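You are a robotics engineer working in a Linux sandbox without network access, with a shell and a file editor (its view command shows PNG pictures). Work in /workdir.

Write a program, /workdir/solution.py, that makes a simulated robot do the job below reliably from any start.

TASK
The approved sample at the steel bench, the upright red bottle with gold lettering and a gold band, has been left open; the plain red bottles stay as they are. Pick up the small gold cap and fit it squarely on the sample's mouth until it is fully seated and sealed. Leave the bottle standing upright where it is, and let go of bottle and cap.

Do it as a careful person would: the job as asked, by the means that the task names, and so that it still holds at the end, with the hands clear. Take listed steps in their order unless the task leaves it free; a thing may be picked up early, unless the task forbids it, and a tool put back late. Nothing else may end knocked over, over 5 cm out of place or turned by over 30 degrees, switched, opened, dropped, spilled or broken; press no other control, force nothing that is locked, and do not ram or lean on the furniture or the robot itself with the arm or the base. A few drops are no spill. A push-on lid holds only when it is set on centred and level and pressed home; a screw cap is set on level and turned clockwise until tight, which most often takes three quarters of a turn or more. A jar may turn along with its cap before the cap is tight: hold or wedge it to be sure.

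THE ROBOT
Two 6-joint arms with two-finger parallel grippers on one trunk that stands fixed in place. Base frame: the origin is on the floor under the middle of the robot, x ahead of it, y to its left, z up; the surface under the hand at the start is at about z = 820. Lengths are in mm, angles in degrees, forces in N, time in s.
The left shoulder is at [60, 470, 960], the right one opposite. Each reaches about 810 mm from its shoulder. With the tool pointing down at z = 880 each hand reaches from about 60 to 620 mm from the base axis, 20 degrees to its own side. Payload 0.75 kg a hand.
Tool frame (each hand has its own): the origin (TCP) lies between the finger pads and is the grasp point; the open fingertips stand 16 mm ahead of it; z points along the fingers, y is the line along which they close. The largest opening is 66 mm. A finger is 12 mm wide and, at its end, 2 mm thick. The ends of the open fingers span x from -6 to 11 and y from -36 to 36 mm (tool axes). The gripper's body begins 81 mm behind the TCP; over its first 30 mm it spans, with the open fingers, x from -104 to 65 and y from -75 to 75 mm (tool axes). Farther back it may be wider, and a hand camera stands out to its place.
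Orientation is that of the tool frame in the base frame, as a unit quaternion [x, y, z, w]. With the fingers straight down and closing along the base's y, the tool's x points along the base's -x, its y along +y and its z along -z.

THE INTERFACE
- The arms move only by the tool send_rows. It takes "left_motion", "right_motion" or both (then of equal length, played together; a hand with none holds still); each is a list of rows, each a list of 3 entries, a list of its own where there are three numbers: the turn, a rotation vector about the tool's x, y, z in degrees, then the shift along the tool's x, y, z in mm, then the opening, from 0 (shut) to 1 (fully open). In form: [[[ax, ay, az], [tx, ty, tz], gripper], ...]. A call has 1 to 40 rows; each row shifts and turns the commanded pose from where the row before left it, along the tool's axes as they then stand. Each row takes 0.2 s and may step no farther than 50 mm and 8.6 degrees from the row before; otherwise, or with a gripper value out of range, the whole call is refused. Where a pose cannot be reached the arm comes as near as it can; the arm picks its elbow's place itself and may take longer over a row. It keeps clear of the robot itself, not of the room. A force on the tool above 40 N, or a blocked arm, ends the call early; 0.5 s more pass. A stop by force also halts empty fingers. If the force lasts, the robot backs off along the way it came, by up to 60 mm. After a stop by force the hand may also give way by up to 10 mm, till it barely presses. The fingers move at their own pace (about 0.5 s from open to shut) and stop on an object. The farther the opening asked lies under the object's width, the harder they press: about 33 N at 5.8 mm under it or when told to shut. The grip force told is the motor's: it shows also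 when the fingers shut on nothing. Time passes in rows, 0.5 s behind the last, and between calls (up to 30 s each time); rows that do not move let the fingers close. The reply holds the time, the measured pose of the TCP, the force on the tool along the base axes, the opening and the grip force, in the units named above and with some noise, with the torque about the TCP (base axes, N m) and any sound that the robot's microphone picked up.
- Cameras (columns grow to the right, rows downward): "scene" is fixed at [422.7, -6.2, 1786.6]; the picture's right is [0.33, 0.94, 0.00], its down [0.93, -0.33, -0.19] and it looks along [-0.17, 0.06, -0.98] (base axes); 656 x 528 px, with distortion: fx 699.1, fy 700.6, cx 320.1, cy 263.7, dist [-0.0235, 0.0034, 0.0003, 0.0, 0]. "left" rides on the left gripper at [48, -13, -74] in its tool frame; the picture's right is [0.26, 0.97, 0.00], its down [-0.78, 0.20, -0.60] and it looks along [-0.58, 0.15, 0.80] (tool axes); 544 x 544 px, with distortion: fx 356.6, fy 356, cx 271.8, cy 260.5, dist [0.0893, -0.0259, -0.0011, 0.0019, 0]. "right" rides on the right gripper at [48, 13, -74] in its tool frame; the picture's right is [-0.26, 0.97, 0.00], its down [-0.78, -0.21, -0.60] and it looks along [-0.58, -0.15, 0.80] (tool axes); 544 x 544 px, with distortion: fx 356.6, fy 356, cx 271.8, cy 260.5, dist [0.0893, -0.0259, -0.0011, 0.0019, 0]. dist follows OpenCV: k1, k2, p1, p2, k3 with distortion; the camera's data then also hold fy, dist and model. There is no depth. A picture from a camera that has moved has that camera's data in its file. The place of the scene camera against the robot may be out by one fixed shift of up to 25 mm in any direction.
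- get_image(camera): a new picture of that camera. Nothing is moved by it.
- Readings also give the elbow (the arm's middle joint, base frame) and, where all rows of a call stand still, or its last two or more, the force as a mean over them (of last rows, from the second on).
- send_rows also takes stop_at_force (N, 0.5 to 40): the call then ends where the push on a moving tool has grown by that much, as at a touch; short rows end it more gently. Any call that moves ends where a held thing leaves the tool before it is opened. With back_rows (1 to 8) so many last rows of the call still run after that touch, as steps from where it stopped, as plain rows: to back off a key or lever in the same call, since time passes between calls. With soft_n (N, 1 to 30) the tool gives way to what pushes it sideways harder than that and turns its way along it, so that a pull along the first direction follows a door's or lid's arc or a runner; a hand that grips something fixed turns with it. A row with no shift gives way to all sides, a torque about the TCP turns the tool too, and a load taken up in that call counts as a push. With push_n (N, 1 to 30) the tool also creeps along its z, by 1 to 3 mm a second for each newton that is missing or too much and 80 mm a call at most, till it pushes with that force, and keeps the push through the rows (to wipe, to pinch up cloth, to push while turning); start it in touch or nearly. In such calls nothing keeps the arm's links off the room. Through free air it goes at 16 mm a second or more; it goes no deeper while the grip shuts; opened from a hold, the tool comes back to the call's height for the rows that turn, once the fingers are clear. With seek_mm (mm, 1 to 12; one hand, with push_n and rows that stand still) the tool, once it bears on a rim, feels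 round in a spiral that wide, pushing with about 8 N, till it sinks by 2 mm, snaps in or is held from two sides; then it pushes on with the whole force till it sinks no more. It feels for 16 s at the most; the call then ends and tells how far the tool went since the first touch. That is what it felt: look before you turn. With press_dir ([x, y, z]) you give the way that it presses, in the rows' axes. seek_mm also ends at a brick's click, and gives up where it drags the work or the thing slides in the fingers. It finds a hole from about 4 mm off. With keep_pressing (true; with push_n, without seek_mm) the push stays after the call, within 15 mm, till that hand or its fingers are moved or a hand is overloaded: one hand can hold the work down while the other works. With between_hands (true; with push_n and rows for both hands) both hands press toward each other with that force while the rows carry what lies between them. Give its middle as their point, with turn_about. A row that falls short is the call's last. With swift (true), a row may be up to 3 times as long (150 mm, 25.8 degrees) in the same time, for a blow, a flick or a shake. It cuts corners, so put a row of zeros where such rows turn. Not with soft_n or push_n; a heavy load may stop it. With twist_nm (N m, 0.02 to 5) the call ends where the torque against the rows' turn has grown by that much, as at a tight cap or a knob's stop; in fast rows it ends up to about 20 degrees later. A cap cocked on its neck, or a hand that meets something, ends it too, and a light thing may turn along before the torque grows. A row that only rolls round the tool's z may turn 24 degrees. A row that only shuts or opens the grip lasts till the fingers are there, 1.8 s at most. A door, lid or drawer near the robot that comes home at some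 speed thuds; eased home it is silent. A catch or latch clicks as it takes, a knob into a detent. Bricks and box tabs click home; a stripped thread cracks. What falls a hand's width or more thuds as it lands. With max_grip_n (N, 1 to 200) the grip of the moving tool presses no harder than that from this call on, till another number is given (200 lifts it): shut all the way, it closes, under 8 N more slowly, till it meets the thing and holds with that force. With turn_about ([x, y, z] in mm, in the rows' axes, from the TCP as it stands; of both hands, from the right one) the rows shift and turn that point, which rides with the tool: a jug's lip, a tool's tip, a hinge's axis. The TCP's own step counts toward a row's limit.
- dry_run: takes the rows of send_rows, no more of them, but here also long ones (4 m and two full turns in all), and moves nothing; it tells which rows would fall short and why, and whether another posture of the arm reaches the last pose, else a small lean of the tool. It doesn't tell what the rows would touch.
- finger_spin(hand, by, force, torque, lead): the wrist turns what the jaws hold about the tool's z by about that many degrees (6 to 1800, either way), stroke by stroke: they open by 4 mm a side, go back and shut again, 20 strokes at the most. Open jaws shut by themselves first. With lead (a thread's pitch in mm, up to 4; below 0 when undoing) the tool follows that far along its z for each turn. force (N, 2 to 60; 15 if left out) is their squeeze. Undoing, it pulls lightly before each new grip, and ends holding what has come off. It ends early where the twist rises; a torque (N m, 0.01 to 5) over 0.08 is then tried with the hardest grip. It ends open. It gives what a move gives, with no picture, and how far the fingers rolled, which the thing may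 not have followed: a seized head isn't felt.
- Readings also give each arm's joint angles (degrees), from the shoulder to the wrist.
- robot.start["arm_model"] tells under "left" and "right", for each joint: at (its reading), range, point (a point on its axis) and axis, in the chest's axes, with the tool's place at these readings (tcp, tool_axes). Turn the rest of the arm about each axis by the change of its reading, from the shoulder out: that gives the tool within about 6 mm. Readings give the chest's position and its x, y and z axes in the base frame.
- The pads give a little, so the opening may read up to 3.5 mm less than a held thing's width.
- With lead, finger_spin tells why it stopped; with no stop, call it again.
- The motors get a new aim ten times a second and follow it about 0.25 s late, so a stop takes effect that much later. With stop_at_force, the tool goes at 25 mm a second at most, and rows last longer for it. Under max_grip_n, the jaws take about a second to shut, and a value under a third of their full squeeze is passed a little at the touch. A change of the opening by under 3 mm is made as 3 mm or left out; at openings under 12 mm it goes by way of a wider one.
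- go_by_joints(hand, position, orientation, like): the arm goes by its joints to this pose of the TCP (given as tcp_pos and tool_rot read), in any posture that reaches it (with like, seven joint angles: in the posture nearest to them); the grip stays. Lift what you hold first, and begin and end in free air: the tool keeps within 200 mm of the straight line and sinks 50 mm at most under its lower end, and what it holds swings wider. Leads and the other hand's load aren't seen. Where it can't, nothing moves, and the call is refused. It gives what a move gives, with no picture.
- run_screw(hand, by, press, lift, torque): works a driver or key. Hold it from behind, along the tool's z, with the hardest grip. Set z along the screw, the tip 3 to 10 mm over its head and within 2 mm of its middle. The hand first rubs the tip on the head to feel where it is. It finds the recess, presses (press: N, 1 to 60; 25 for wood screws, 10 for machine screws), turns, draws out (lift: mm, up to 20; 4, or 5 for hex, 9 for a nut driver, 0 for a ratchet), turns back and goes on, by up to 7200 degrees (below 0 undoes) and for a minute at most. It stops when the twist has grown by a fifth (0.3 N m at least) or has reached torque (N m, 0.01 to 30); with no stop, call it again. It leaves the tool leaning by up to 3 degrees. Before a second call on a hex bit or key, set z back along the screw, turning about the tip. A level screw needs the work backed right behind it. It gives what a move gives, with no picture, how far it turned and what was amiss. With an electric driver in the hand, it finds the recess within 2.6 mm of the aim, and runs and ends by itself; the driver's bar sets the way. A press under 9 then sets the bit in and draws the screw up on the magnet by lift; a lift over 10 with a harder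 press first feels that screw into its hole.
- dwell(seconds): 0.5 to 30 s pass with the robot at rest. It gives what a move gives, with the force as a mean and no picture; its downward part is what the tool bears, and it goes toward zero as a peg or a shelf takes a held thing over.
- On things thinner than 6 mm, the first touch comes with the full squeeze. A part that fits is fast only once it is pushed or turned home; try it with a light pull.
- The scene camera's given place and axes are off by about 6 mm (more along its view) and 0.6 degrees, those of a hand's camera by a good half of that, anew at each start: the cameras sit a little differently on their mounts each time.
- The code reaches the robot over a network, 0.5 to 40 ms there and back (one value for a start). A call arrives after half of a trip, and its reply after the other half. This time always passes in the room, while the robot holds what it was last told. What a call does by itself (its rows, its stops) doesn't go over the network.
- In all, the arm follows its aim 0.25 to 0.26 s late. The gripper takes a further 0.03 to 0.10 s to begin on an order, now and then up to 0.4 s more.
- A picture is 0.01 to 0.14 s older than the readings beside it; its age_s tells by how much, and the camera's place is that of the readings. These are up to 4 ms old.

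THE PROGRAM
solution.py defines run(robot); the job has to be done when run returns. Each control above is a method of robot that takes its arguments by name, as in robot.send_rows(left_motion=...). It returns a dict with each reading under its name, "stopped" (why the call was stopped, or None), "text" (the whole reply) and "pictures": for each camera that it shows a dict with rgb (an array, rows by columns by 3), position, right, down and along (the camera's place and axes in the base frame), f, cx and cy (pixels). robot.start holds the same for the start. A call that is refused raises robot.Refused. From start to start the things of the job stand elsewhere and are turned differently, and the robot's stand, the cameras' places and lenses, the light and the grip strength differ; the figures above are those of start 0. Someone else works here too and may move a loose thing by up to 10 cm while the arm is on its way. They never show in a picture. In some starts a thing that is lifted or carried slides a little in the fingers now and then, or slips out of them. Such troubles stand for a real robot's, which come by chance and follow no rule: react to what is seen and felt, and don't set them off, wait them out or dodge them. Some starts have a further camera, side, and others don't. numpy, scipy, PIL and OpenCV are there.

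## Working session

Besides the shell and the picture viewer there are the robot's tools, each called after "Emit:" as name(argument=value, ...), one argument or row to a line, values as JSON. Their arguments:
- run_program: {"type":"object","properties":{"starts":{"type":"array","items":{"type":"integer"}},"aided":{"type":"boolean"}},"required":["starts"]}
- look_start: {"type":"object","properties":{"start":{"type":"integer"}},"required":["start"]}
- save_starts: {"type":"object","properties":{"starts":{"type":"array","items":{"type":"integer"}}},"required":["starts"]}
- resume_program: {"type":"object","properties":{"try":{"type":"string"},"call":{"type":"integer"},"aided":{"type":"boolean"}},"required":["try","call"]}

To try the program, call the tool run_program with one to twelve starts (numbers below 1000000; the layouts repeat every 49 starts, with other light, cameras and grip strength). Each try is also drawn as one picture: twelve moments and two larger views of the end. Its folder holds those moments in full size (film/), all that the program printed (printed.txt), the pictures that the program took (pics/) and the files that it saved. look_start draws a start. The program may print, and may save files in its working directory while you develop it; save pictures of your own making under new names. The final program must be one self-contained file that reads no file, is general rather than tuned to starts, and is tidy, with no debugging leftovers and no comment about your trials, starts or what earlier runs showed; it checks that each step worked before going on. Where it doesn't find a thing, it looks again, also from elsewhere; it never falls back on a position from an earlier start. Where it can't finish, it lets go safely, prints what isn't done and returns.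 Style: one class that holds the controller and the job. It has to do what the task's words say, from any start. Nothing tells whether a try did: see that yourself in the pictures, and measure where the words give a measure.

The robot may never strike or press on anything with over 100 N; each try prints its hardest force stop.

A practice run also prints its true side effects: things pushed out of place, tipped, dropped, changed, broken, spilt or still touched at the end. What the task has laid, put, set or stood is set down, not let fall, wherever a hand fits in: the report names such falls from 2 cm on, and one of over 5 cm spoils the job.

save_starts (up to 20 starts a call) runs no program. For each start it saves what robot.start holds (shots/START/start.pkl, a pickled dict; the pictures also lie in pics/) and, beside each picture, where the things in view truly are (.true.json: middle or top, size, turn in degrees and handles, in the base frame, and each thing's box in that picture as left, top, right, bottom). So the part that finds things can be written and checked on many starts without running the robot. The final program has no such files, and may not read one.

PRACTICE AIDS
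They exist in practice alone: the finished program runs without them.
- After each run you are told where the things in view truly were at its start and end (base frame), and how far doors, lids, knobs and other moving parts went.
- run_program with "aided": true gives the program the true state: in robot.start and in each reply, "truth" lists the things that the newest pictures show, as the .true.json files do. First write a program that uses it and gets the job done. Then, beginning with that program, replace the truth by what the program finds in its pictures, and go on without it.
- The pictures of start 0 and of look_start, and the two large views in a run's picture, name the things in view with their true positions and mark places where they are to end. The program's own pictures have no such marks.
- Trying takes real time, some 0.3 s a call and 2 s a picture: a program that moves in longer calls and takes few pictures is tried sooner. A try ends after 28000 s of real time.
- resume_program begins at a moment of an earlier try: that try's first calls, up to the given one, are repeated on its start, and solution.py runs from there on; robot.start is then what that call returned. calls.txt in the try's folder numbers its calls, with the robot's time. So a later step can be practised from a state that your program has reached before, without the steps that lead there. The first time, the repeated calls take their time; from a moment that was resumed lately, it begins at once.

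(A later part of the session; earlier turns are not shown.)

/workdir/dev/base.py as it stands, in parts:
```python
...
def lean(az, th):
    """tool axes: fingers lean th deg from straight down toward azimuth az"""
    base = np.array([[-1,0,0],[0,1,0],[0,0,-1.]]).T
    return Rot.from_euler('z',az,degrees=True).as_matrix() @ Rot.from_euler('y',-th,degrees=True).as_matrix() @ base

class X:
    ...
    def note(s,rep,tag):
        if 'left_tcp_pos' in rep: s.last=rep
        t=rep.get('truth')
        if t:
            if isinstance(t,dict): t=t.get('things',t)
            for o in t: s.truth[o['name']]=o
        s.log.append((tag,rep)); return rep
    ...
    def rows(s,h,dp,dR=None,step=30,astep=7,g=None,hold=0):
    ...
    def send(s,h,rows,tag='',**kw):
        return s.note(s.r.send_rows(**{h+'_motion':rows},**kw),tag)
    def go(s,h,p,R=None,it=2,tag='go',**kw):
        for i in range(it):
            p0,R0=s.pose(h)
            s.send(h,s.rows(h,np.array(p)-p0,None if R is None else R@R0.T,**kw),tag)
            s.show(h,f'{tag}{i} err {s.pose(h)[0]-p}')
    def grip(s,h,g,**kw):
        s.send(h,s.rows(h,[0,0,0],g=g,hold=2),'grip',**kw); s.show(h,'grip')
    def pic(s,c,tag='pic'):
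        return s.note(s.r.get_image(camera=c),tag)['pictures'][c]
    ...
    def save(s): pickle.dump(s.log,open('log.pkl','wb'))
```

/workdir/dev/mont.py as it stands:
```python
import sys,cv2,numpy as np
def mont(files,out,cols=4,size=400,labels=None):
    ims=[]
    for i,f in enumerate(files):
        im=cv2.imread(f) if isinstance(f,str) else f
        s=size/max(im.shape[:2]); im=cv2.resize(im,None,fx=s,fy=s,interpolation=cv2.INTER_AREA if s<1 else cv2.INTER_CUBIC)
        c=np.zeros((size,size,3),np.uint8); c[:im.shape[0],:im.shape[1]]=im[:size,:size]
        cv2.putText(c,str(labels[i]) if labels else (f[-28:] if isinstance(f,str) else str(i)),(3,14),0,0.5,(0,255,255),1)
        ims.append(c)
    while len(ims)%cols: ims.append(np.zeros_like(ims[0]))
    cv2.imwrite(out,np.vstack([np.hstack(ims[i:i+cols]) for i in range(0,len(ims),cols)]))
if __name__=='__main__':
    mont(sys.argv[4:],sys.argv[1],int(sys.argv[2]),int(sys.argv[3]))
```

Emit:
resume_program(
  try="runs/004_start7",
  call=26,
  aided=true,
)

```text
start 7: the program ran to its end; ended at 44 s after 46 calls; force stops 0; side effects: sample bottle was pushed out of place; sample bottle/cap is still touched; picture: runs/005_start7/film.png
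truly, at the start (base frame, mm): approved sample bottle middle [340.0, 96.0, 942.0], turned -90.0 degrees; gold bottle cap middle [400.0, 296.0, 833.0], turned -90.0 degrees; bench scale middle [330.0, 96.0, 829.0], turned -90.0 degrees; plain red bottle middle [525.0, 516.0, 924.0], turned -10.0 degrees; bench scale tare button middle [244.0, 41.0, 839.0], slid to -0.0 (shut 0.0, open 2.0); green rubber squeegee middle [510.0, 406.0, 822.0], turned -102.0 degrees; square gold decal middle [441.0, -674.0, 829.0], its own corners [[431.0, -654.0, 833.0], [421.0, -684.0, 827.0], [452.0, -693.0, 826.0], [461.0, -663.0, 831.0]], 100% lying open; square gold decal middle [436.0, -693.0, 827.0], its own corners [[427.0, -672.0, 829.0], [414.0, -701.0, 826.0], [444.0, -714.0, 825.0], [457.0, -685.0, 828.0]], 100% lying open; steel water bowl middle [585.0, 246.0, 850.0], turned -90.0 degrees; gold name decal middle [526.0, -322.0, 820.0], its own corners [[476.0, -307.0, 820.0], [478.0, -343.0, 820.0], [576.0, -337.0, 820.0], [574.0, -301.0, 820.0]], 100% lying open; plain red bottle middle [640.0, 426.0, 924.0], turned -90.0 degrees; clear film sheet middle [514.0, -677.0, 830.0], its own corners [[422.0, -610.0, 842.0], [422.0, -747.0, 825.0], [601.0, -736.0, 825.0], [612.0, -614.0, 841.0]], 100% lying open
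truly, at the end (base frame, mm): approved sample bottle middle [339.0, 99.0, 977.0], turned -91.0 degrees; gold bottle cap middle [339.0, 98.0, 1072.0], turned -102.0 degrees; bench scale middle [330.0, 96.0, 829.0], turned -90.0 degrees; bench scale tare button middle [244.0, 41.0, 839.0], slid to -0.0 (shut 0.0, open 2.0); steel water bowl middle [585.0, 246.0, 850.0], turned -90.0 degrees; square gold decal middle [441.0, -674.0, 829.0], its own corners [[431.0, -654.0, 833.0], [421.0, -684.0, 827.0], [452.0, -693.0, 826.0], [461.0, -663.0, 831.0]], 100% lying open; gold band decal middle [483.0, -205.0, 820.0], its own corners [[467.0, -130.0, 820.0], [473.0, -280.0, 820.0], [499.0, -280.0, 820.0], [493.0, -130.0, 820.0]], 100% lying open; square gold decal middle [436.0, -693.0, 827.0], its own corners [[427.0, -672.0, 829.0], [414.0, -701.0, 826.0], [444.0, -714.0, 825.0], [457.0, -685.0, 828.0]], 100% lying open; gold name decal middle [526.0, -322.0, 820.0], its own corners [[476.0, -307.0, 820.0], [478.0, -343.0, 820.0], [576.0, -337.0, 820.0], [574.0, -301.0, 820.0]], 100% lying open; green rubber squeegee middle [510.0, 406.0, 822.0], turned -102.0 degrees; gold band decal middle [526.0, -205.0, 820.0], its own corners [[513.0, -130.0, 820.0], [513.0, -280.0, 820.0], [539.0, -280.0, 820.0], [539.0, -130.0, 820.0]], 100% lying open; clear film sheet middle [514.0, -677.0, 830.0], its own corners [[422.0, -610.0, 842.0], [422.0, -747.0, 825.0], [601.0, -736.0, 825.0], [612.0, -614.0, 841.0]], 100% lying open
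truly, parts that move: bench scale tare button slides from 0 (shut) to 2 (open) mm: -0 at the start, -0 to -0 on the way, -0 at the end; water spray trigger turns from 0 (shut) to 20 (open) degrees: -0 at the start, -0 to -0 on the way, -0 at the end
96.0, 942.0] 0 -90.0 None []
down20 [341.5, 95.4, 1043.3] F [10.1, -13.8, 27.4] T [0.54, 0.35, 0.01] w 35.5 cap [340.0, 96.0, 1037.0] 0 -101.0 bot [340.0, 96.0, 942.0] 0 -90.0 None []
down21 [341.5, 95.5, 1040.4] F [8.6, -13.2, 26.7] T [0.56, 0.39, 0.05] w 35.6 cap [340.0, 96.0, 1037.0] 0 -102.0 bot [340.0, 96.0, 942.0] 0 -90.0 None []
down22 [341.5, 95.7, 1036.3] F [10.2, -12.9, 23.4] T [0.47, 0.32, 0.04] w 35.8 cap [340.0, 96.0, 1037.0] 0 -102.0 bot [340.0, 96.0, 942.0] 0 -90.0 None []
down23 [341.6, 95.8, 1036.0] F [9.5, -12.9, 28.1] T [0.79, 0.46, 0.01] w 35.4 cap [340.0, 96.0, 1037.0] 0 -102.0 bot [340.0, 96.0, 942.0] 0 -90.0 None []
up0 [341.6, 95.9, 1036.1] F [-3.4, 3.7, 11.9] T [-0.12, -0.27, 0.03] w 35.4 cap [340.0, 96.0, 1037.0] 0 -102.0 bot [340.0, 96.0, 942.0] 0 -90.0 None []
up1 [340.9, 96.6, 1036.0] F [-9.1, 13.9, -0.8] T [-0.4, -0.28, 0.01] w 35.3 cap [339.0, 97.0, 1037.0] 0 -102.0 bot [340.0, 97.0, 942.0] 0 -90.0 None []
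up2 [340.5, 96.8, 1035.9] F [-11.7, 14.7, -5.7] T [-0.52, -0.33, 0.05] w 35.2 cap [339.0, 97.0, 1037.0] 0 -102.0 bot [339.0, 97.0, 942.0] 1 -90.0 None []
up3 [340.6, 96.5, 1035.7] F [-12.6, 17.9, -11.9] T [-0.53, -0.27, 0.06] w 35.2 cap [339.0, 97.0, 1037.0] 0 -102.0 bot [339.0, 97.0, 942.0] 0 -90.0 None []
up4 [340.0, 97.4, 1036.6] F [-15.7, 19.8, -15.2] T [-0.33, -0.19, 0.0] w 35.2 cap [338.0, 98.0, 1038.0] 1 -102.0 bot [338.0, 99.0, 943.0] 1 -90.0 None []
up5 [340.0, 97.5, 1040.4] F [-14.8, 18.5, -15.5] T [-0.37, -0.2, 0.06] w 35.2 cap [338.0, 99.0, 1042.0] 1 -102.0 bot [338.0, 99.0, 947.0] 1 -90.0 None []
up6 [340.1, 97.5, 1046.1] F [-15.9, 20.3, -17.1] T [-0.36, -0.24, 0.04] w 35.2 cap [339.0, 98.0, 1047.0] 0 -102.0 bot [338.0, 99.0, 952.0] 0 -91.0 None []
up7 [339.7, 97.8, 1051.1] F [-15.1, 20.9, -17.9] T [-0.36, -0.23, 0.0] w 35.2 cap [338.0, 99.0, 1052.0] 1 -102.0 bot [338.0, 100.0, 957.0] 1 -91.0 None []
up8 [339.8, 97.6, 1055.9] F [-15.1, 20.8, -17.6] T [-0.36, -0.23, 0.01] w 35.2 cap [339.0, 99.0, 1057.0] 0 -102.0 bot [338.0, 99.0, 962.0] 0 -91.0 None []
up9 [339.7, 97.9, 1061.1] F [-15.8, 21.3, -18.2] T [-0.33, -0.23, 0.0] w 35.2 cap [338.0, 99.0, 1062.0] 0 -102.0 bot [338.0, 99.0, 967.0] 0 -91.0 None []
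up10 [339.8, 97.5, 1066.2] F [-16.6, 21.4, -18.9] T [-0.35, -0.26, -0.01] w 35.2 cap [339.0, 99.0, 1067.0] 0 -102.0 bot [338.0, 99.0, 972.0] 0 -91.0 None []
up11 [340.3, 97.0, 1071.4] F [-16.6, 22.1, -19.5] T [-0.37, -0.21, 0.04] w 35.2 cap [339.0, 98.0, 1072.0] 0 -102.0 bot [339.0, 99.0, 977.0] 0 -91.0 None []
```

```bash
cd /workdir && head -22 runs/005_start7/printed.txt; python3 - <<'E'
import cv2,sys,glob
sys.path.insert(0,'dev')
from mont import mont
fs=sorted(glob.glob('runs/005_start7/pics/*scene.png')); print(fs)
mont([cv2.imread(f)[240:340,250:350] for f in fs]+[cv2.imread(f) for f in sorted(glob.glob('runs/005_start7/pics/*left.png'))][-2:],'dev/m1.png',5,300)
E
```

```text
down0 [342.0, 94.6, 1080.0] F [12.4, -16.5, 11.1] T [0.35, 0.22, 0.02] w 35.4 cap [341.0, 96.0, 1070.0] 1 -99.0 bot [340.0, 96.0, 942.0] 0 -90.0 None []
down1 [342.3, 94.1, 1075.7] F [12.8, -18.8, 10.3] T [0.37, 0.17, 0.02] w 35.4 cap [341.0, 95.0, 1065.0] 1 -99.0 bot [340.0, 96.0, 942.0] 0 -90.0 None []
down2 [342.5, 93.7, 1070.2] F [15.0, -20.2, 11.0] T [0.35, 0.21, 0.04] w 35.4 cap [341.0, 95.0, 1060.0] 1 -99.0 bot [340.0, 96.0, 942.0] 0 -90.0 None []
down3 [342.5, 93.8, 1069.7] F [15.5, -21.3, 14.8] T [0.36, 0.27, 0.03] w 35.4 cap [341.0, 95.0, 1059.0] 1 -99.0 bot [340.0, 96.0, 942.0] 0 -90.0 None []
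down4 [342.3, 94.2, 1069.5] F [15.2, -21.5, 15.7] T [0.37, 0.31, 0.02] w 35.4 cap [341.0, 95.0, 1059.0] 2 -100.0 bot [340.0, 96.0, 942.0] 0 -90.0 None []
down5 [342.4, 94.6, 1068.6] F [15.0, -20.2, 16.9] T [0.35, 0.3, 0.05] w 35.4 cap [341.0, 96.0, 1059.0] 4 -100.0 bot [340.0, 96.0, 942.0] 0 -90.0 None []
down6 [342.5, 95.1, 1064.8] F [8.1, -11.9, 8.1] T [0.34, 0.2, 0.01] w 35.3 cap [341.0, 96.0, 1055.0] 8 -101.0 bot [340.0, 96.0, 942.0] 0 -90.0 None []
down7 [342.7, 94.9, 1059.5] F [10.5, -15.2, 9.9] T [0.37, 0.2, 0.03] w 35.3 cap [341.0, 96.0, 1050.0] 8 -101.0 bot [340.0, 96.0, 942.0] 0 -90.0 None []
down8 [342.6, 94.8, 1055.7] F [11.4, -15.9, 9.2] T [0.36, 0.19, 0.02] w 35.3 cap [341.0, 96.0, 1046.0] 8 -101.0 bot [340.0, 96.0, 942.0] 0 -90.0 None []
down9 [342.7, 94.6, 1051.4] F [15.1, -19.5, 13.2] T [0.35, 0.24, -0.05] w 35.3 cap [341.0, 96.0, 1042.0] 8 -101.0 bot [340.0, 96.0, 942.0] 0 -90.0 None []
down10 [342.7, 94.4, 1049.8] F [14.7, -19.8, 13.7] T [0.31, 0.18, 0.02] w 35.3 cap [341.0, 96.0, 1040.0] 7 -101.0 bot [340.0, 96.0, 942.0] 0 -90.0 None []
down11 [342.5, 94.6, 1048.5] F [13.9, -18.9, 13.9] T [0.33, 0.19, 0.05] w 35.3 cap [341.0, 96.0, 1038.0] 6 -101.0 bot [340.0, 96.0, 942.0] 0 -90.0 None []
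down12 [342.4, 94.9, 1048.4] F [13.2, -18.7, 16.3] T [0.4, 0.19, -0.01] w 35.2 cap [341.0, 96.0, 1038.0] 5 -101.0 bot [340.0, 96.0, 942.0] 0 -90.0 None []
down13 [342.2, 94.7, 1047.8] F [12.2, -17.0, 16.9] T [0.38, 0.21, 0.02] w 35.3 cap [341.0, 96.0, 1038.0] 5 -101.0 bot [340.0, 96.0, 942.0] 0 -90.0 None []
down14 [342.3, 94.7, 1047.5] F [12.4, -17.4, 19.4] T [0.37, 0.21, 0.02] w 35.2 cap [341.0, 96.0, 1038.0] 5 -101.0 bot [340.0, 96.0, 942.0] 0 -90.0 None []
down15 [342.3, 94.7, 1047.4] F [12.6, -16.0, 21.0] T [0.35, 0.28, -0.01] w 35.3 cap [341.0, 96.0, 1037.0] 4 -101.0 bot [340.0, 96.0, 942.0] 0 -90.0 None []
down16 [342.1, 95.3, 1046.2] F [11.1, -15.2, 22.8] T [0.56, 0.22, -0.01] w 35.3 cap [341.0, 96.0, 1037.0] 1 -101.0 bot [340.0, 96.0, 942.0] 0 -90.0 None ['heard: snap']
down17 [341.7, 95.5, 1046.0] F [10.9, -15.6, 24.4] T [0.61, 0.23, -0.02] w 35.4 cap [340.0, 96.0, 1037.0] 0 -101.0 bot [340.0, 96.0, 942.0] 0 -90.0 None []
down18 [341.6, 95.6, 1045.8] F [10.3, -14.8, 25.1] T [0.62, 0.32, 0.02] w 35.4 cap [340.0, 96.0, 1037.0] 0 -101.0 bot [340.0, 96.0, 942.0] 0 -90.0 None []
down19 [341.3, 95.6, 1045.6] F [10.6, -13.6, 26.8] T [0.57, 0.37, 0.02] w 35.5 cap [340.0, 96.0, 1037.0] 0 -101.0 bot [340.0, 96.0, 942.0] 0 -90.0 None []
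down20 [341.5, 95.4, 1043.3] F [10.1, -13.8, 27.4] T [0.54, 0.35, 0.01] w 35.5 cap [340.0, 96.0, 1037.0] 0 -101.0 bot [340.0, 96.0, 942.0] 0 -90.0 None []
down21 [341.5, 95.5, 1040.4] F [8.6, -13.2, 26.7] T [0.56, 0.39, 0.05] w 35.6 cap [340.0, 96.0, 1037.0] 0 -102.0 bot [340.0, 96.0, 942.0] 0 -90.0 None []
['runs/005_start7/pics/035_scene.png', 'runs/005_start7/pics/040_scene.png', 'runs/005_start7/pics/045_scene.png', 'runs/005_start7/pics/050_scene.png', 'runs/005_start7/pics/055_scene.png', 'runs/005_start7/pics/060_scene.png', 'runs/005_start7/pics/062_scene.png', 'runs/005_start7/pics/077_scene.png']
```

View /workdir/dev/m1.png

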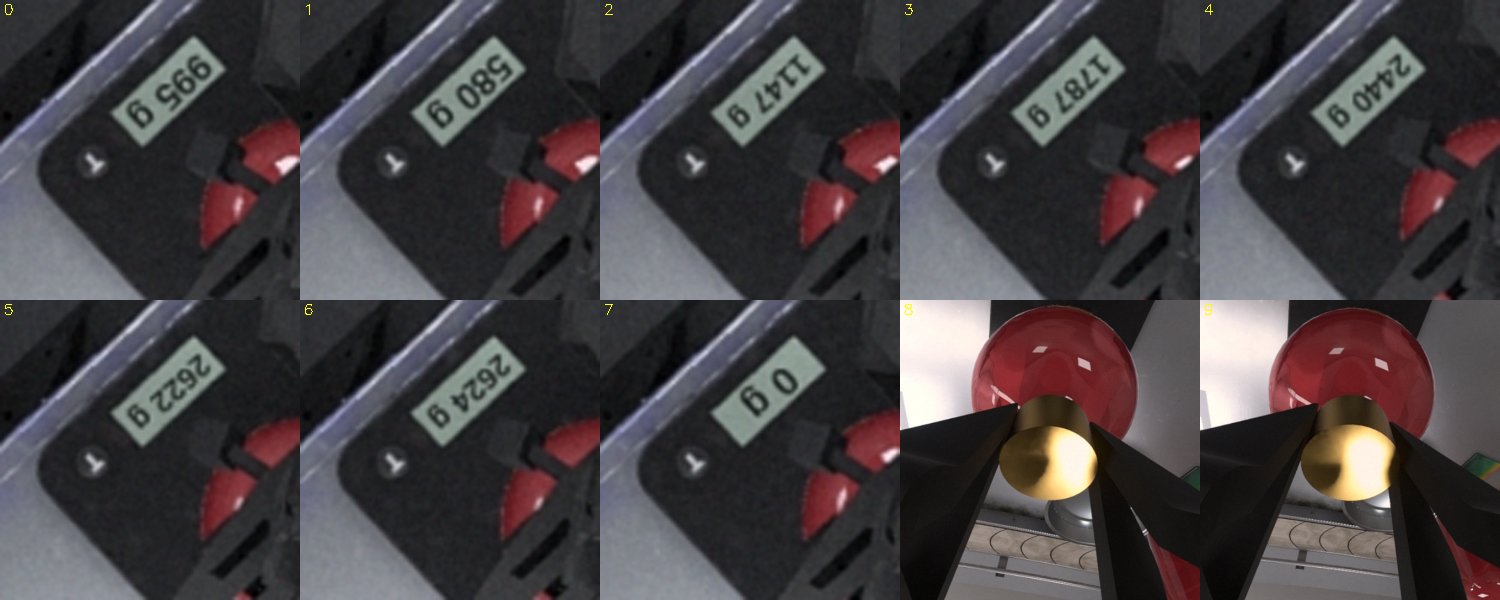

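```bash
cd /workdir && cat > dev/cam.py <<'E'
import numpy as np, cv2
class Cam:
    def __init__(s,p):
        s.o=np.array(p['position'],float); R=np.array([p['right'],p['down'],p['along']],float).T
        u,_,vt=np.linalg.svd(R); s.R=u@vt
        s.K=np.array([[p['f'],0,p['cx']],[0,p.get('fy',p['f']),p['cy']],[0,0,1.]]); s.d=np.array(p.get('dist',np.zeros(5)),float)
        s.rgb=p.get('rgb')
    def proj(s,P):
        q=(np.atleast_2d(P)-s.o)@s.R
        return cv2.projectPoints(q.reshape(-1,1,3),np.zeros(3),np.zeros(3),s.K,s.d)[0].reshape(-1,2)
    def ray(s,uv):
        n=cv2.undistortPoints(np.array(uv,float).reshape(-1,1,2),s.K,s.d).reshape(-1,2)
        d=np.c_[n,np.ones(len(n))]@s.R.T
        return d/np.linalg.norm(d,axis=1)[:,None]
    def plane(s,uv,z):
        d=s.ray(uv); return s.o+d*((z-s.o[2])/d[:,2])[:,None]
E
cat > dev/a1.py <<'E'
import sys,json,pickle,numpy as np
sys.path.insert(0,'dev')
from cam import *
np.set_printoptions(precision=1,suppress=True,linewidth=200)
for s in range(40):
    d=pickle.load(open(f'shots/{s}/start.pkl','rb')); out=[]
    for c,n in(('left','gold bottle cap'),('right','bench scale tare button'),('scene','gold bottle cap')):
        for t in json.load(open(f'shots/{s}/pics/000_{c}.true.json'))['things']:
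            if t['name']==n and 'box' in t:
                b=t['box']; cam=Cam(d['pictures'][c]); P=np.array(t['centre'])
                out.append((c,cam.plane([(b[0]+b[2])/2,(b[1]+b[3])/2],P[2])[0][:2]-P[:2]))
    print(s,*[f'{a} {b}' for a,b in out])
for n,pts in(('021',[(178,10),(171,150),(413,5),(380,92)]),('004',[(58,5),(65,90)]),('018',[(1237-1088,550-544),(1238-1088,600-544),(5,598-544),(1215-1088,627-544)])):
    cam=Cam(json.load(open(f'runs/004_start7/pics/{n}_left.json')))
    print(cam.plane(pts,838))
E
python3 dev/a1.py
```

```text
0 left [-23.1  23. ] right [-5.6 -8.4] scene [1.1 6.9]
1 left [-2.6  8.3] right [12.3 11.5] scene [ 7.  -3.2]
2 left [ 22.3 -11.7] right [  1.5 -16.1] scene [11.7 12. ]
3 left [ 17.1 -10.3] right [14.2  6.5] scene [  4.5 -18.3]
4 left [-1.4 12.9] right [-3.  28.6] scene [10.6 -0.6]
5 right [-14.6   3.7] scene [20.9 10.8]
6 left [-2.3 23.4] scene [-1.4 -5.5]
7 left [15.1 16.6] scene [ 3.6 -7.6]
8 left [-7.1  1.1] right [  0.3 -21.5] scene [ 3.8 22.6]
9 left [ 30.7 -12.6] right [-13.    8.3] scene [-3.1 -6.5]
10 left [  4.3 -11.5] right [5.5 8.6] scene [-15.9  -6. ]
11 left [ 1.8 -0.3] right [ -0.2 -17.8] scene [-18.3 -19.2]
12 left [-11.8  -0.4] scene [ 1.5 31.6]
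13 left [21.7 10.6] right [-24.8 -15.8] scene [-20.5  12.2]
14 left [12.4 15.7] right [ 2.2 -2.2] scene [-1.   2.7]
15 left [  5.7 -29.3] right [-3.4  0.6] scene [ 8.3 -2.9]
16 left [1.1 8.1] right [ -6.  -16.8] scene [-13.2  16.1]
17 left [-46.3 -23.7] right [  2.9 -23.4] scene [13.9  7.6]
18 left [-18.8 -11.7] right [  0.4 -14.2] scene [ 2.1 10.4]
19 left [-3.6 -2.3] right [16.6 -6.5] scene [ 0.6 -0.5]
20 left [-8.3  1.8] right [-5.9 -4.5] scene [-12.9  48.4]
21 right [17.4 -2.5]
22 left [ 12.5 -18.9] right [4.4 1.4] scene [10.6 -1.8]
23 left [5.6 7.3] right [  6.4 -10.5] scene [ 22.1 -19.8]
24 left [17.3 11.8] right [-7.3 33.4] scene [ -1.4 -14.9]
25 left [22.9 -4.8] right [-5.1  7.6] scene [-6.6 -1.8]
26 left [-4.1 -7.7] right [ 22.3 -15.7] scene [-10.7 -12.6]
27 left [ 1.9 15. ] right [-3.1 -3.7] scene [14.6 11.3]
28 left [-12.3  -9.2] scene [  8.9 -11.7]
29 left [-23.6   5.8] right [0.4 3.2] scene [-28.1 -10.2]
30 left [ -0.1 -13.6] scene [-9.1 13.9]
31 right [ 21.3 -20.2] scene [ 5.2 -6. ]
32 right [-13.4  16.2]
33 left [  0.2 -15. ] right [ 24.9 -18.6] scene [-22.4   1.8]
34 left [-5.2  0.9] right [ 3.3 -7.4] scene [ 7.3 -1.8]
35 left [13.5 34.8] right [-11.1   5.4] scene [-10.   12.1]
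36 left [-20.6 -15.8] scene [-3.6 -5.5]
37 right [  3.  -26.5] scene [17.2  4. ]
38 left [31.9 -0.1] right [9.4 0.4] scene [-0.  -6.7]
39 left [8.  9.9] right [ 7.2 -5.7] scene [-19.6   4.5]
[[324.5  17.  838. ]
 [432.   20.1 838. ]
 [277.7 186.3 838. ]
 [336.8 188.9 838. ]]
[[384.1 188.3 838. ]
 [421.6 188.  838. ]]
[[391.3 192.1 838. ]
 [424.8 194.1 838. ]
 [456.9  80.2 838. ]
 [450.9 175.7 838. ]]
```

```bash
cd /workdir && cat >> dev/base.py <<'E'

def st(x,h,tag):
    l=x.last;c=x.truth['gold bottle cap'];b=x.truth['approved sample bottle']
    extra=[ln for ln in l['text'].split('\n') if not ln.startswith(('t:','left_','right_','chest','left joints','right joints'))]
    print(tag,l[h+'_tcp_pos'],'F',l[h+'_force'],'T',l[h+'_ft_torque'],'w',l[h+'_gripper_width'],'cap',c['centre'],c['tilt'],c['yaw'],'bot',b['centre'],b['tilt'],b['yaw'],l['stopped'],extra)
J6=[0,1,3,4,5,6]
class Arm:
    def __init__(s,m,chest):
        s.at=np.array(m['at'])[J6]; s.pt=np.array(m['point'])[J6]+chest; s.ax=np.array(m['axis'])[J6]; s.ax/=np.linalg.norm(s.ax,axis=1)[:,None]
        s.tcp=np.array(m['tcp'])+chest; s.R=Rot.from_matrix(np.array(m['tool_axes']).T).as_matrix()
    def fk(s,q):
        R=np.eye(3);t=np.zeros(3);ax=[];pt=[]
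        for i in range(6):
            ax.append(R@s.ax[i]);pt.append(R@s.pt[i]+t)
            Ri=Rot.from_rotvec(s.ax[i]*np.radians(q[i]-s.at[i])).as_matrix()
            t=t+R@(s.pt[i]-Ri@s.pt[i]);R=R@Ri
        p=R@s.tcp+t
        J=np.array([np.r_[np.cross(a,p-o),a] for a,o in zip(ax,pt)]).T
        return p,R@s.R,J
    def ik(s,p,R,q):
        q=np.array(q,float)
        for i in range(50):
            p0,R0,J=s.fk(q); e=np.r_[p-p0,200*Rot.from_matrix(R@R0.T).as_rotvec()]
            if np.linalg.norm(e)<1e-3: break
            J=J.copy();J[3:]*=200
            d=np.degrees(np.linalg.solve(J.T@J+4*np.eye(6),J.T@e)); q+=d*min(1,15/abs(d).max())
        return q
E
cat > dev/e3.py <<'E'
def run(robot):
    x=X(robot)
    try: job(x)
    finally: x.save()
def job(x):
    c=np.array(x.truth['gold bottle cap']['centre']); b=np.array(x.truth['approved sample bottle']['centre'])
    az=np.degrees(np.arctan2(c[1]-470,c[0]-60)); R=lean(az,55); u=np.array([np.cos(np.radians(az)),np.sin(np.radians(az)),0])
    azb=np.degrees(np.arctan2(b[1]-470,b[0]-60)); Rb=lean(azb,55)
    azr=np.degrees(np.arctan2(b[1]+470,b[0]-60)); ur=np.array([np.cos(np.radians(azr)),np.sin(np.radians(azr)),0])
    x.go('right',np.r_[b[:2],1150]-ur*130,lean(azr,45),it=1)
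    x.go('right',np.r_[b[:2],1035]-ur*110,lean(azr,45),it=1)
    x.pic('right')
    print(x.r.dry_run(left_motion=x.rows('left',[0,0,10])))
    print(x.r.dry_run(left_motion=x.rows('left',[300,0,10]))['text'])
    x.go('left',np.r_[c[:2],1100]-u*100,R,it=1)
    x.pic('left')
    x.go('left',c+[0,0,70]-u*70,R,it=1)
    x.pic('left')
    x.go('left',c+[0,0,35]-u*30,R,it=1)
    x.pic('left')
    x.go('left',c+[0,0,12]-u*3,R,step=5,it=1)
    x.pic('left');x.pic('scene')
    x.grip('left',0); st(x,'left','grip')
    x.pic('left')
    x.go('left',[c[0],c[1],1110],R,it=1); st(x,'left','up')
    x.pic('left')
    x.go('left',[b[0],b[1],1110],Rb,it=1); st(x,'left','over')
    x.pic('left');x.pic('right');x.pic('scene')
    x.go('left',[b[0],b[1],1090],Rb,it=1); st(x,'left','over')
    x.pic('left');x.pic('right')
    x.go('left',[b[0],b[1],1130],Rb,it=1); st(x,'left','over')
    arm=Arm(x.r.start['arm_model']['left'],np.array([0,0,960.]))
    for j,stp in zip(range(6),(.1,.1,.15,.3,.3,.3)):
        for sg in [1]*16+[-1]*24+[1]*8:
            q=np.array(x.last['left_joint angles'])[J6]; p,R,J=arm.fk(q); d=J[:,j]*np.radians(stp*sg)
            x.send('left',[[np.degrees(R.T@d[3:]).tolist(),(R.T@d[:3]).tolist(),0]],f'j {j} {stp*sg}')
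E
cat dev/base.py dev/e3.py > solution.py
```

```text
(no output)
```

Emit:
run_program(
  starts=[25],
  aided=true,
)

```text
start 25: the program ran to its end; ended at 232 s after 314 calls; force stops 0; side effects: sample bottle/cap is still touched; picture: runs/006_start25/film.png
truly, at the start (base frame, mm): approved sample bottle middle [390.0, -27.0, 942.0], turned -90.0 degrees; bench scale tare button middle [294.0, -82.0, 839.0], slid to -0.0 (shut 0.0, open 2.0); bench scale middle [380.0, -27.0, 829.0], turned -90.0 degrees; gold bottle cap middle [450.0, 173.0, 833.0], turned -90.0 degrees
truly, at the end (base frame, mm): approved sample bottle middle [390.0, -27.0, 942.0], turned -90.0 degrees; gold bottle cap middle [395.0, -26.0, 1102.0], turned -108.0 degrees; bench scale tare button middle [294.0, -82.0, 839.0], slid to -0.0 (shut 0.0, open 2.0); bench scale middle [380.0, -27.0, 829.0], turned -90.0 degrees; gold band decal middle [533.0, -305.0, 820.0], its own corners [[517.0, -230.0, 820.0], [523.0, -380.0, 820.0], [549.0, -380.0, 820.0], [543.0, -230.0, 820.0]], 100% lying open; gold band decal middle [576.0, -305.0, 820.0], its own corners [[563.0, -230.0, 820.0], [563.0, -380.0, 820.0], [589.0, -380.0, 820.0], [589.0, -230.0, 820.0]], 100% lying open; steel water bowl middle [635.0, 123.0, 850.0], turned -90.0 degrees; film with spare decals middle [578.0, -335.0, 820.0], its own corners [[511.0, -215.0, 820.0], [510.0, -455.0, 820.0], [645.0, -455.0, 820.0], [646.0, -215.0, 820.0]], 100% lying open; flaked band decal middle [619.0, -305.0, 820.0], its own corners [[609.0, -230.0, 820.0], [603.0, -380.0, 820.0], [629.0, -380.0, 820.0], [635.0, -230.0, 820.0]], 100% lying open; conveyor main switch middle [711.0, -207.0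, 890.0], turned to 90.0 degrees (shut 0.0, open 90.0); speed dial middle [711.0, -253.0, 890.0], turned to 90.0 degrees (shut 0.0, open 180.0)
truly, parts that move: bench scale tare button slides from 0 (shut) to 2 (open) mm: -0 at the start, -0 to -0 on the way, -0 at the end; conveyor main switch turns from 0 (shut) to 90 (open) degrees: 90 at the start, 90 to 90 on the way, 90 at the end; speed dial turns from 0 (shut) to 180 (open) degrees: 90 at the start, 90 to 90 on the way, 90 at the end; water spray trigger turns from 0 (shut) to 20 (open) degrees: -0 at the start, -0 to -0 on the way, -0 at the end
], 'pivot': [711.0, -253.0, 882.0], 'now': 90.0, 'shut_open': [0.0, 180.0]}, {'name': 'steel water bowl', 'centre': [635.0, 123.0, 850.0], 'size': [206.0, 201.0, 61.0], 'yaw': -90.0, 'tilt': 0, 'foot_top_z': [820.0, 881.0]}], 'pictures': {}}
left hand would fall short: row 4, 5, 6, 7, 8, 9, 10, 11 (row 4: joint 5 at its end (1 is at the shoulder); short by 27.0 mm and 0.0 degrees; no clear posture reaches the last pose from here)
go0 err [ 1.66 -0.99 -3.8 ] t 6.5 p [372.1, 232.6, 1096.2] z [ 0.64 -0.49 -0.59] F [9.3, -10.6, 4.8] T [0.2, 0.22, -0.04] w 66.0 0.1 stop None []
go0 err [ 2.39 -0.51 10.9 ] t 8.6 p [396.7, 214.9, 913.9] z [ 0.67 -0.51 -0.55] F [0.2, -3.3, 7.7] T [0.16, 0.26, 0.03] w 66.0 0.1 stop None []
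go0 err [-4.73  1.92 -3.8 ] t 9.6 p [421.4, 193.1, 864.2] z [ 0.65 -0.49 -0.58] F [-7.1, 6.5, 5.7] T [0.24, 0.3, -0.08] w 66.0 0.0 stop None []
go0 err [-0.41 -0.72 -0.9 ] t 11.7 p [447.2, 174.1, 844.1] z [ 0.65 -0.5  -0.58] F [-10.4, 4.8, 6.7] T [0.21, 0.29, 0.01] w 66.0 0.1 stop None []
grip t 13.2 p [448.0, 173.7, 844.8] z [ 0.65 -0.5  -0.58] F [-6.6, 3.4, 6.2] T [0.16, 0.3, 0.07] w 35.4 33.2 stop None []
grip [448.0, 173.7, 844.8] F [-6.6, 3.4, 6.2] T [0.16, 0.3, 0.07] w 35.4 cap [456.0, 183.0, 834.0] 0 -86.0 bot [390.0, -27.0, 942.0] 0 -90.0 None []
go0 err [  2.3   1.  -20.3] t 15.5 p [452.3, 174.0, 1089.7] z [ 0.64 -0.49 -0.59] F [1.2, -1.4, -8.5] T [-0.09, -0.27, -0.05] w 35.4 33.0 stop None []
up [452.3, 174.0, 1089.7] F [1.2, -1.4, -8.5] T [-0.09, -0.27, -0.05] w 35.4 cap [455.0, 178.0, 1080.0] 2 -88.0 bot [390.0, -27.0, 942.0] 0 -90.0 None []
go0 err [ 0.5  3.2 18. ] t 17.7 p [390.5, -23.8, 1128.0] z [ 0.47 -0.68 -0.56] F [-10.2, 14.8, -7.7] T [-0.26, -0.26, 0.01] w 35.4 32.5 stop None []
over [390.5, -23.8, 1128.0] F [-10.2, 14.8, -7.7] T [-0.26, -0.26, 0.01] w 35.4 cap [394.0, -20.0, 1118.0] 2 -107.0 bot [390.0, -27.0, 942.0] 0 -90.0 None []
go0 err [-1.3 -3.9  8.1] t 18.8 p [388.7, -30.9, 1098.1] z [ 0.46 -0.69 -0.56] F [1.3, -0.7, 6.3] T [0.39, 0.16, 0.03] w 35.4 32.8 stop None []
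over [388.7, -30.9, 1098.1] F [1.3, -0.7, 6.3] T [0.39, 0.16, 0.03] w 35.4 cap [393.0, -27.0, 1088.0] 2 -107.0 bot [390.0, -27.0, 942.0] 0 -90.0 None []
go0 err [ -2.3  -2.2 -12.1] t 19.8 p [387.7, -29.2, 1117.9] z [ 0.45 -0.68 -0.59] F [-7.0, 11.6, -6.6] T [-0.28, -0.13, 0.0] w 35.4 32.9 stop None []
over [387.7, -29.2, 1117.9] F [-7.0, 11.6, -6.6] T [-0.28, -0.13, 0.0] w 35.4 cap [391.0, -25.0, 1108.0] 1 -108.0 bot [390.0, -27.0, 942.0] 0 -90.0 None []
```

```bash
cd /workdir && ls runs/006_start25/pics/*.png | tail -n +5 | xargs python3 dev/mont.py dev/m1.png 5 400; cat > dev/a2.py <<'E'
import sys,pickle
sys.path.insert(0,'dev')
from base import *
import matplotlib; matplotlib.use('Agg'); import matplotlib.pyplot as plt
L=pickle.load(open(sys.argv[1]+'/log.pkl','rb'))
arm=Arm(L[0][1]['arm_model']['left'],np.array([0,0,960.]))
cmd=np.zeros(6);C=[];Q=[];T=[]
for tag,r in L:
    if 'left_tcp_pos' not in r: continue
    q=np.array(r['left_joint angles'])[J6]
    if not tag.startswith('j '):
        print((arm.fk(q)[0]-r['left_tcp_pos']),q); continue
    _,j,s=tag.split(); cmd[int(j)]+=float(s)
    q2=arm.ik(np.array(r['left_tcp_pos']),Rot.from_quat(r['left_tool_rot']).as_matrix(),q)
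    J=arm.fk(q)[2]; tau=J[:3].T@np.array(r['left_force'])/1000+J[3:].T@np.array(r['left_ft_torque'])
    C.append(cmd.copy());Q.append((q+q2)/2);T.append(tau)
C,Q,T=map(np.array,(C,Q,T))
f,a=plt.subplots(6,1,figsize=(16,12))
for j in range(6):
    a[j].plot(C[:,j]);a[j].plot(Q[:,j]-Q[0,j],'.-');a[j].grid();b=a[j].twinx();b.plot(-T[:,j],'g',lw=.6)
plt.tight_layout();plt.savefig('dev/p.png',dpi=90)
E
python3 dev/a2.py runs/006_start25
```

```text
Traceback (most recent call last):
  File "/workdir/dev/a2.py", line 4, in <module>
    import matplotlib; matplotlib.use('Agg'); import matplotlib.pyplot as plt
    ^^^^^^^^^^^^^^^^^
ModuleNotFoundError: No module named 'matplotlib'
```

View /workdir/dev/m1.png

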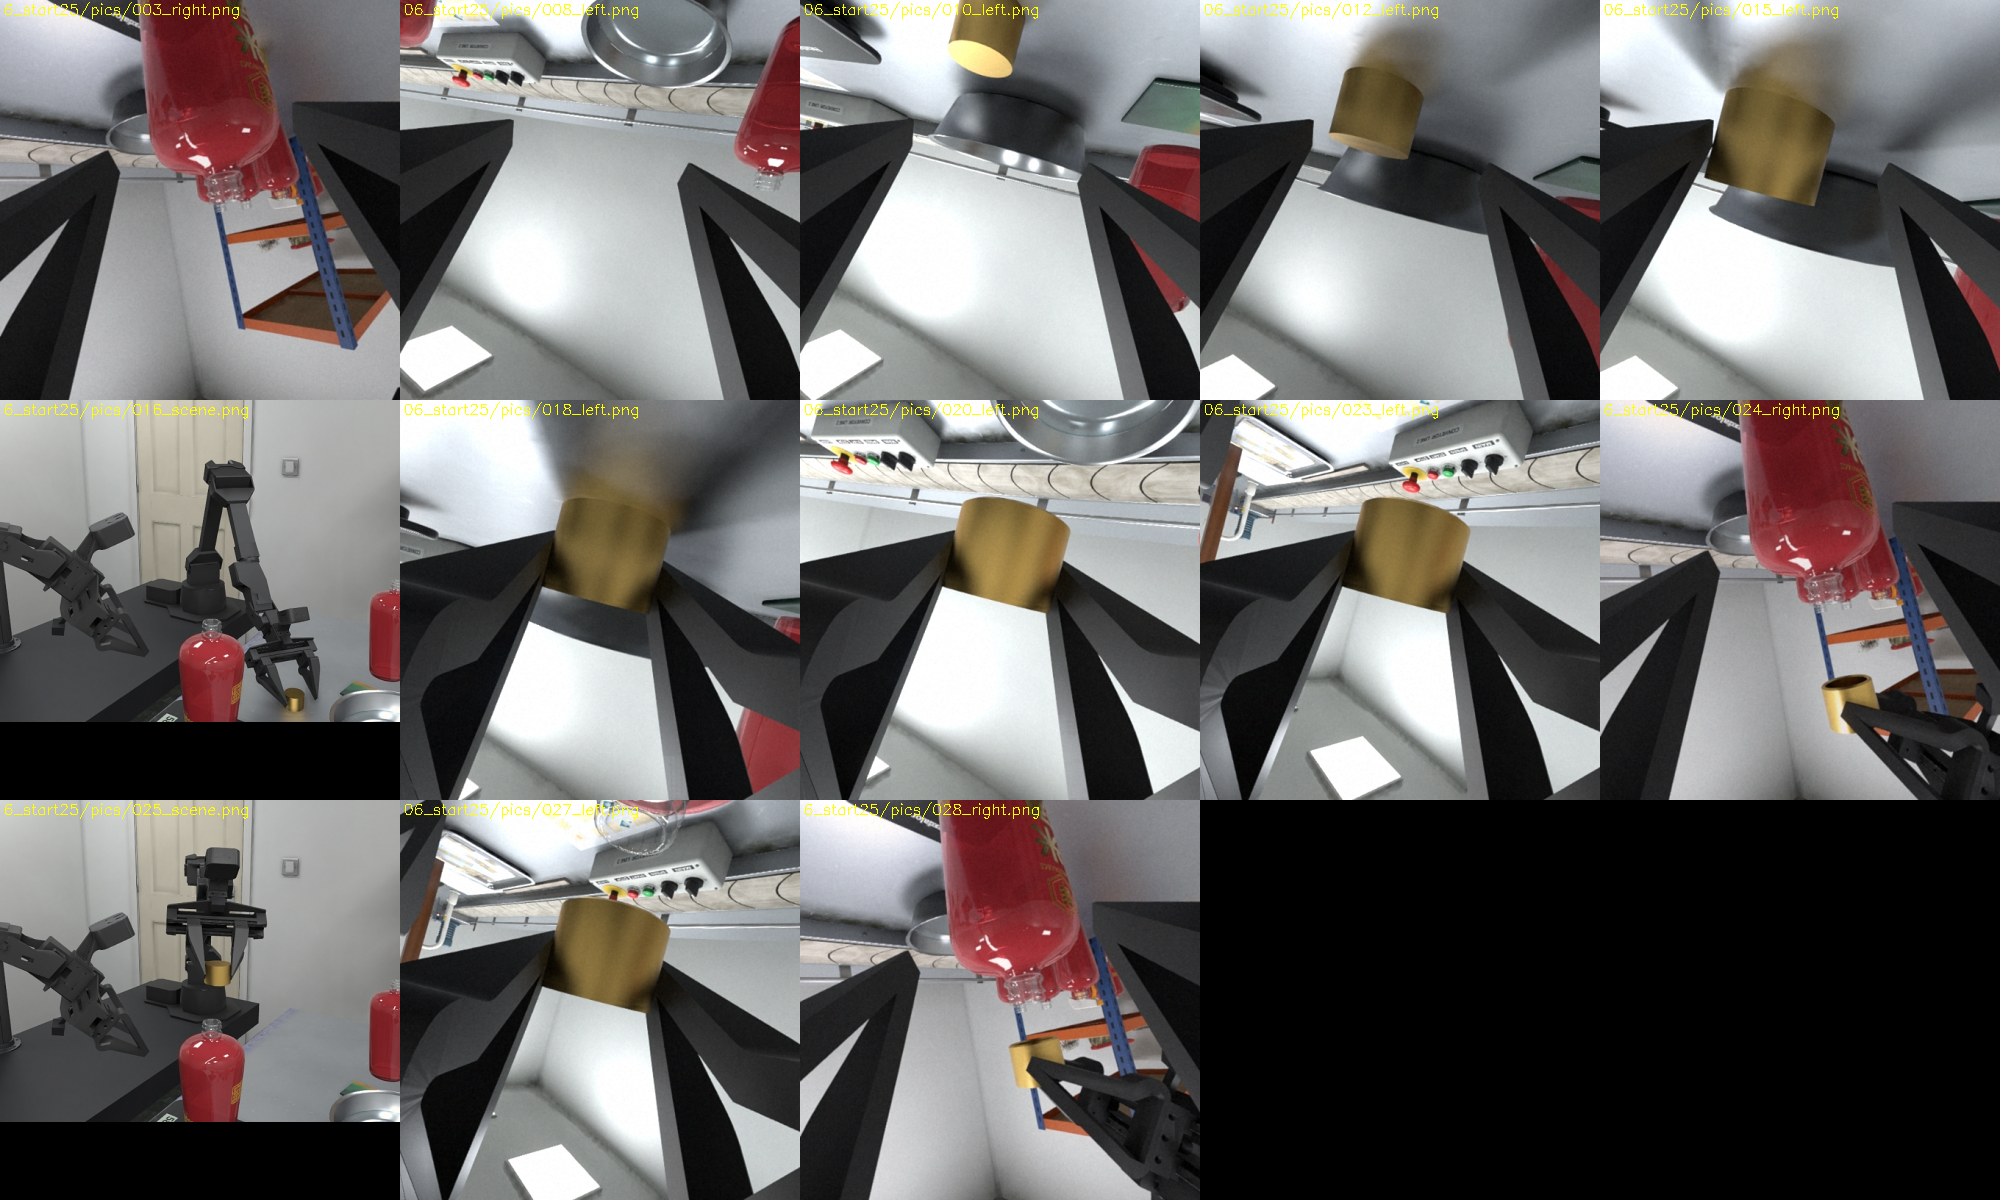

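```bash
cd /workdir && cat > dev/plot.py <<'E'
import cv2,numpy as np
def plot(panels,out,W=1500,H=170):
    ims=[]
    for P in panels:
        im=np.full((H,W,3),255,np.uint8); lo=min(np.min(p) for p in P);hi=max(np.max(p) for p in P)+1e-9
        for v in np.linspace(lo,hi,5):
            y=int(H-8-(v-lo)/(hi-lo)*(H-16)); cv2.line(im,(0,y),(W,y),(220,220,220)); cv2.putText(im,f'{v:.2f}',(0,y+4),0,.35,(0,0,0))
        for p,c in zip(P,[(255,0,0),(0,0,255),(0,150,0),(0,0,0),(200,0,200)]):
            xy=np.c_[40+np.arange(len(p))*(W-50)/len(p),H-8-(np.array(p)-lo)/(hi-lo)*(H-16)].astype(np.int32)
            cv2.polylines(im,[xy],False,c,1,cv2.LINE_AA)
            for a in xy: cv2.circle(im,tuple(map(int,a)),1,c,-1)
        im[-1]=0; ims.append(im)
    cv2.imwrite(out,np.vstack(ims))
E
python3 - <<'E'
s=open('dev/a2.py').read()
s=s.replace("import matplotlib; matplotlib.use('Agg'); import matplotlib.pyplot as plt","from plot import plot")
s=s[:s.index('f,a=')]+"plot([[C[:,j],Q[:,j]-Q[0,j],-T[:,j]/abs(T[:,j]).max()] for j in range(6)],'dev/p.png');print(abs(T).max(0))\n"
open('dev/a2.py','w').write(s)
E
python3 dev/a2.py runs/006_start25
```

```text
[-0.26 -0.17 -0.03] [ 59.7  14.5  52.4   0.1 113.8  59.7]
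[-0.26 -0.17 -0.03] [ 59.7  14.5  52.4   0.1 113.8  59.7]
[-0.26 -0.17 -0.03] [ 59.7  14.5  52.4   0.1 113.8  59.7]
[ 0.25 -0.43 -0.02] [ 37.1 -23.6 122.2   0.8  27.5  -0.8]
[ 0.21  0.29 -0.01] [ 37.1   1.7 139.8   0.  -18.3   0.2]
[ 0.   -0.27  0.11] [ 37.6  14.7 133.2   0.7 -22.2  -0.3]
[ 0.05 -0.16 -0.1 ] [ 37.3  22.1 126.5  -0.6 -23.3   0.3]
[ 0.54 -0.19  0.32] [ 37.2  22.1 126.3  -0.9 -23.3   0.4]
[ 0.07 -0.3   0.83] [ 36.9  -4.5 105.    0.9  25.9  -1.3]
[-0.14 -0.47 -0.43] [56.6 13.6 76.2 -1.9 34.   1.4]
[0.28 0.1  0.41] [56.9 15.  79.4 -1.2 30.   1.2]
[0.11 0.19 0.37] [56.7 15.  74.8  0.  36.1 -0.2]
[1.22 4.86 5.55 0.21 3.09 0.12]
```

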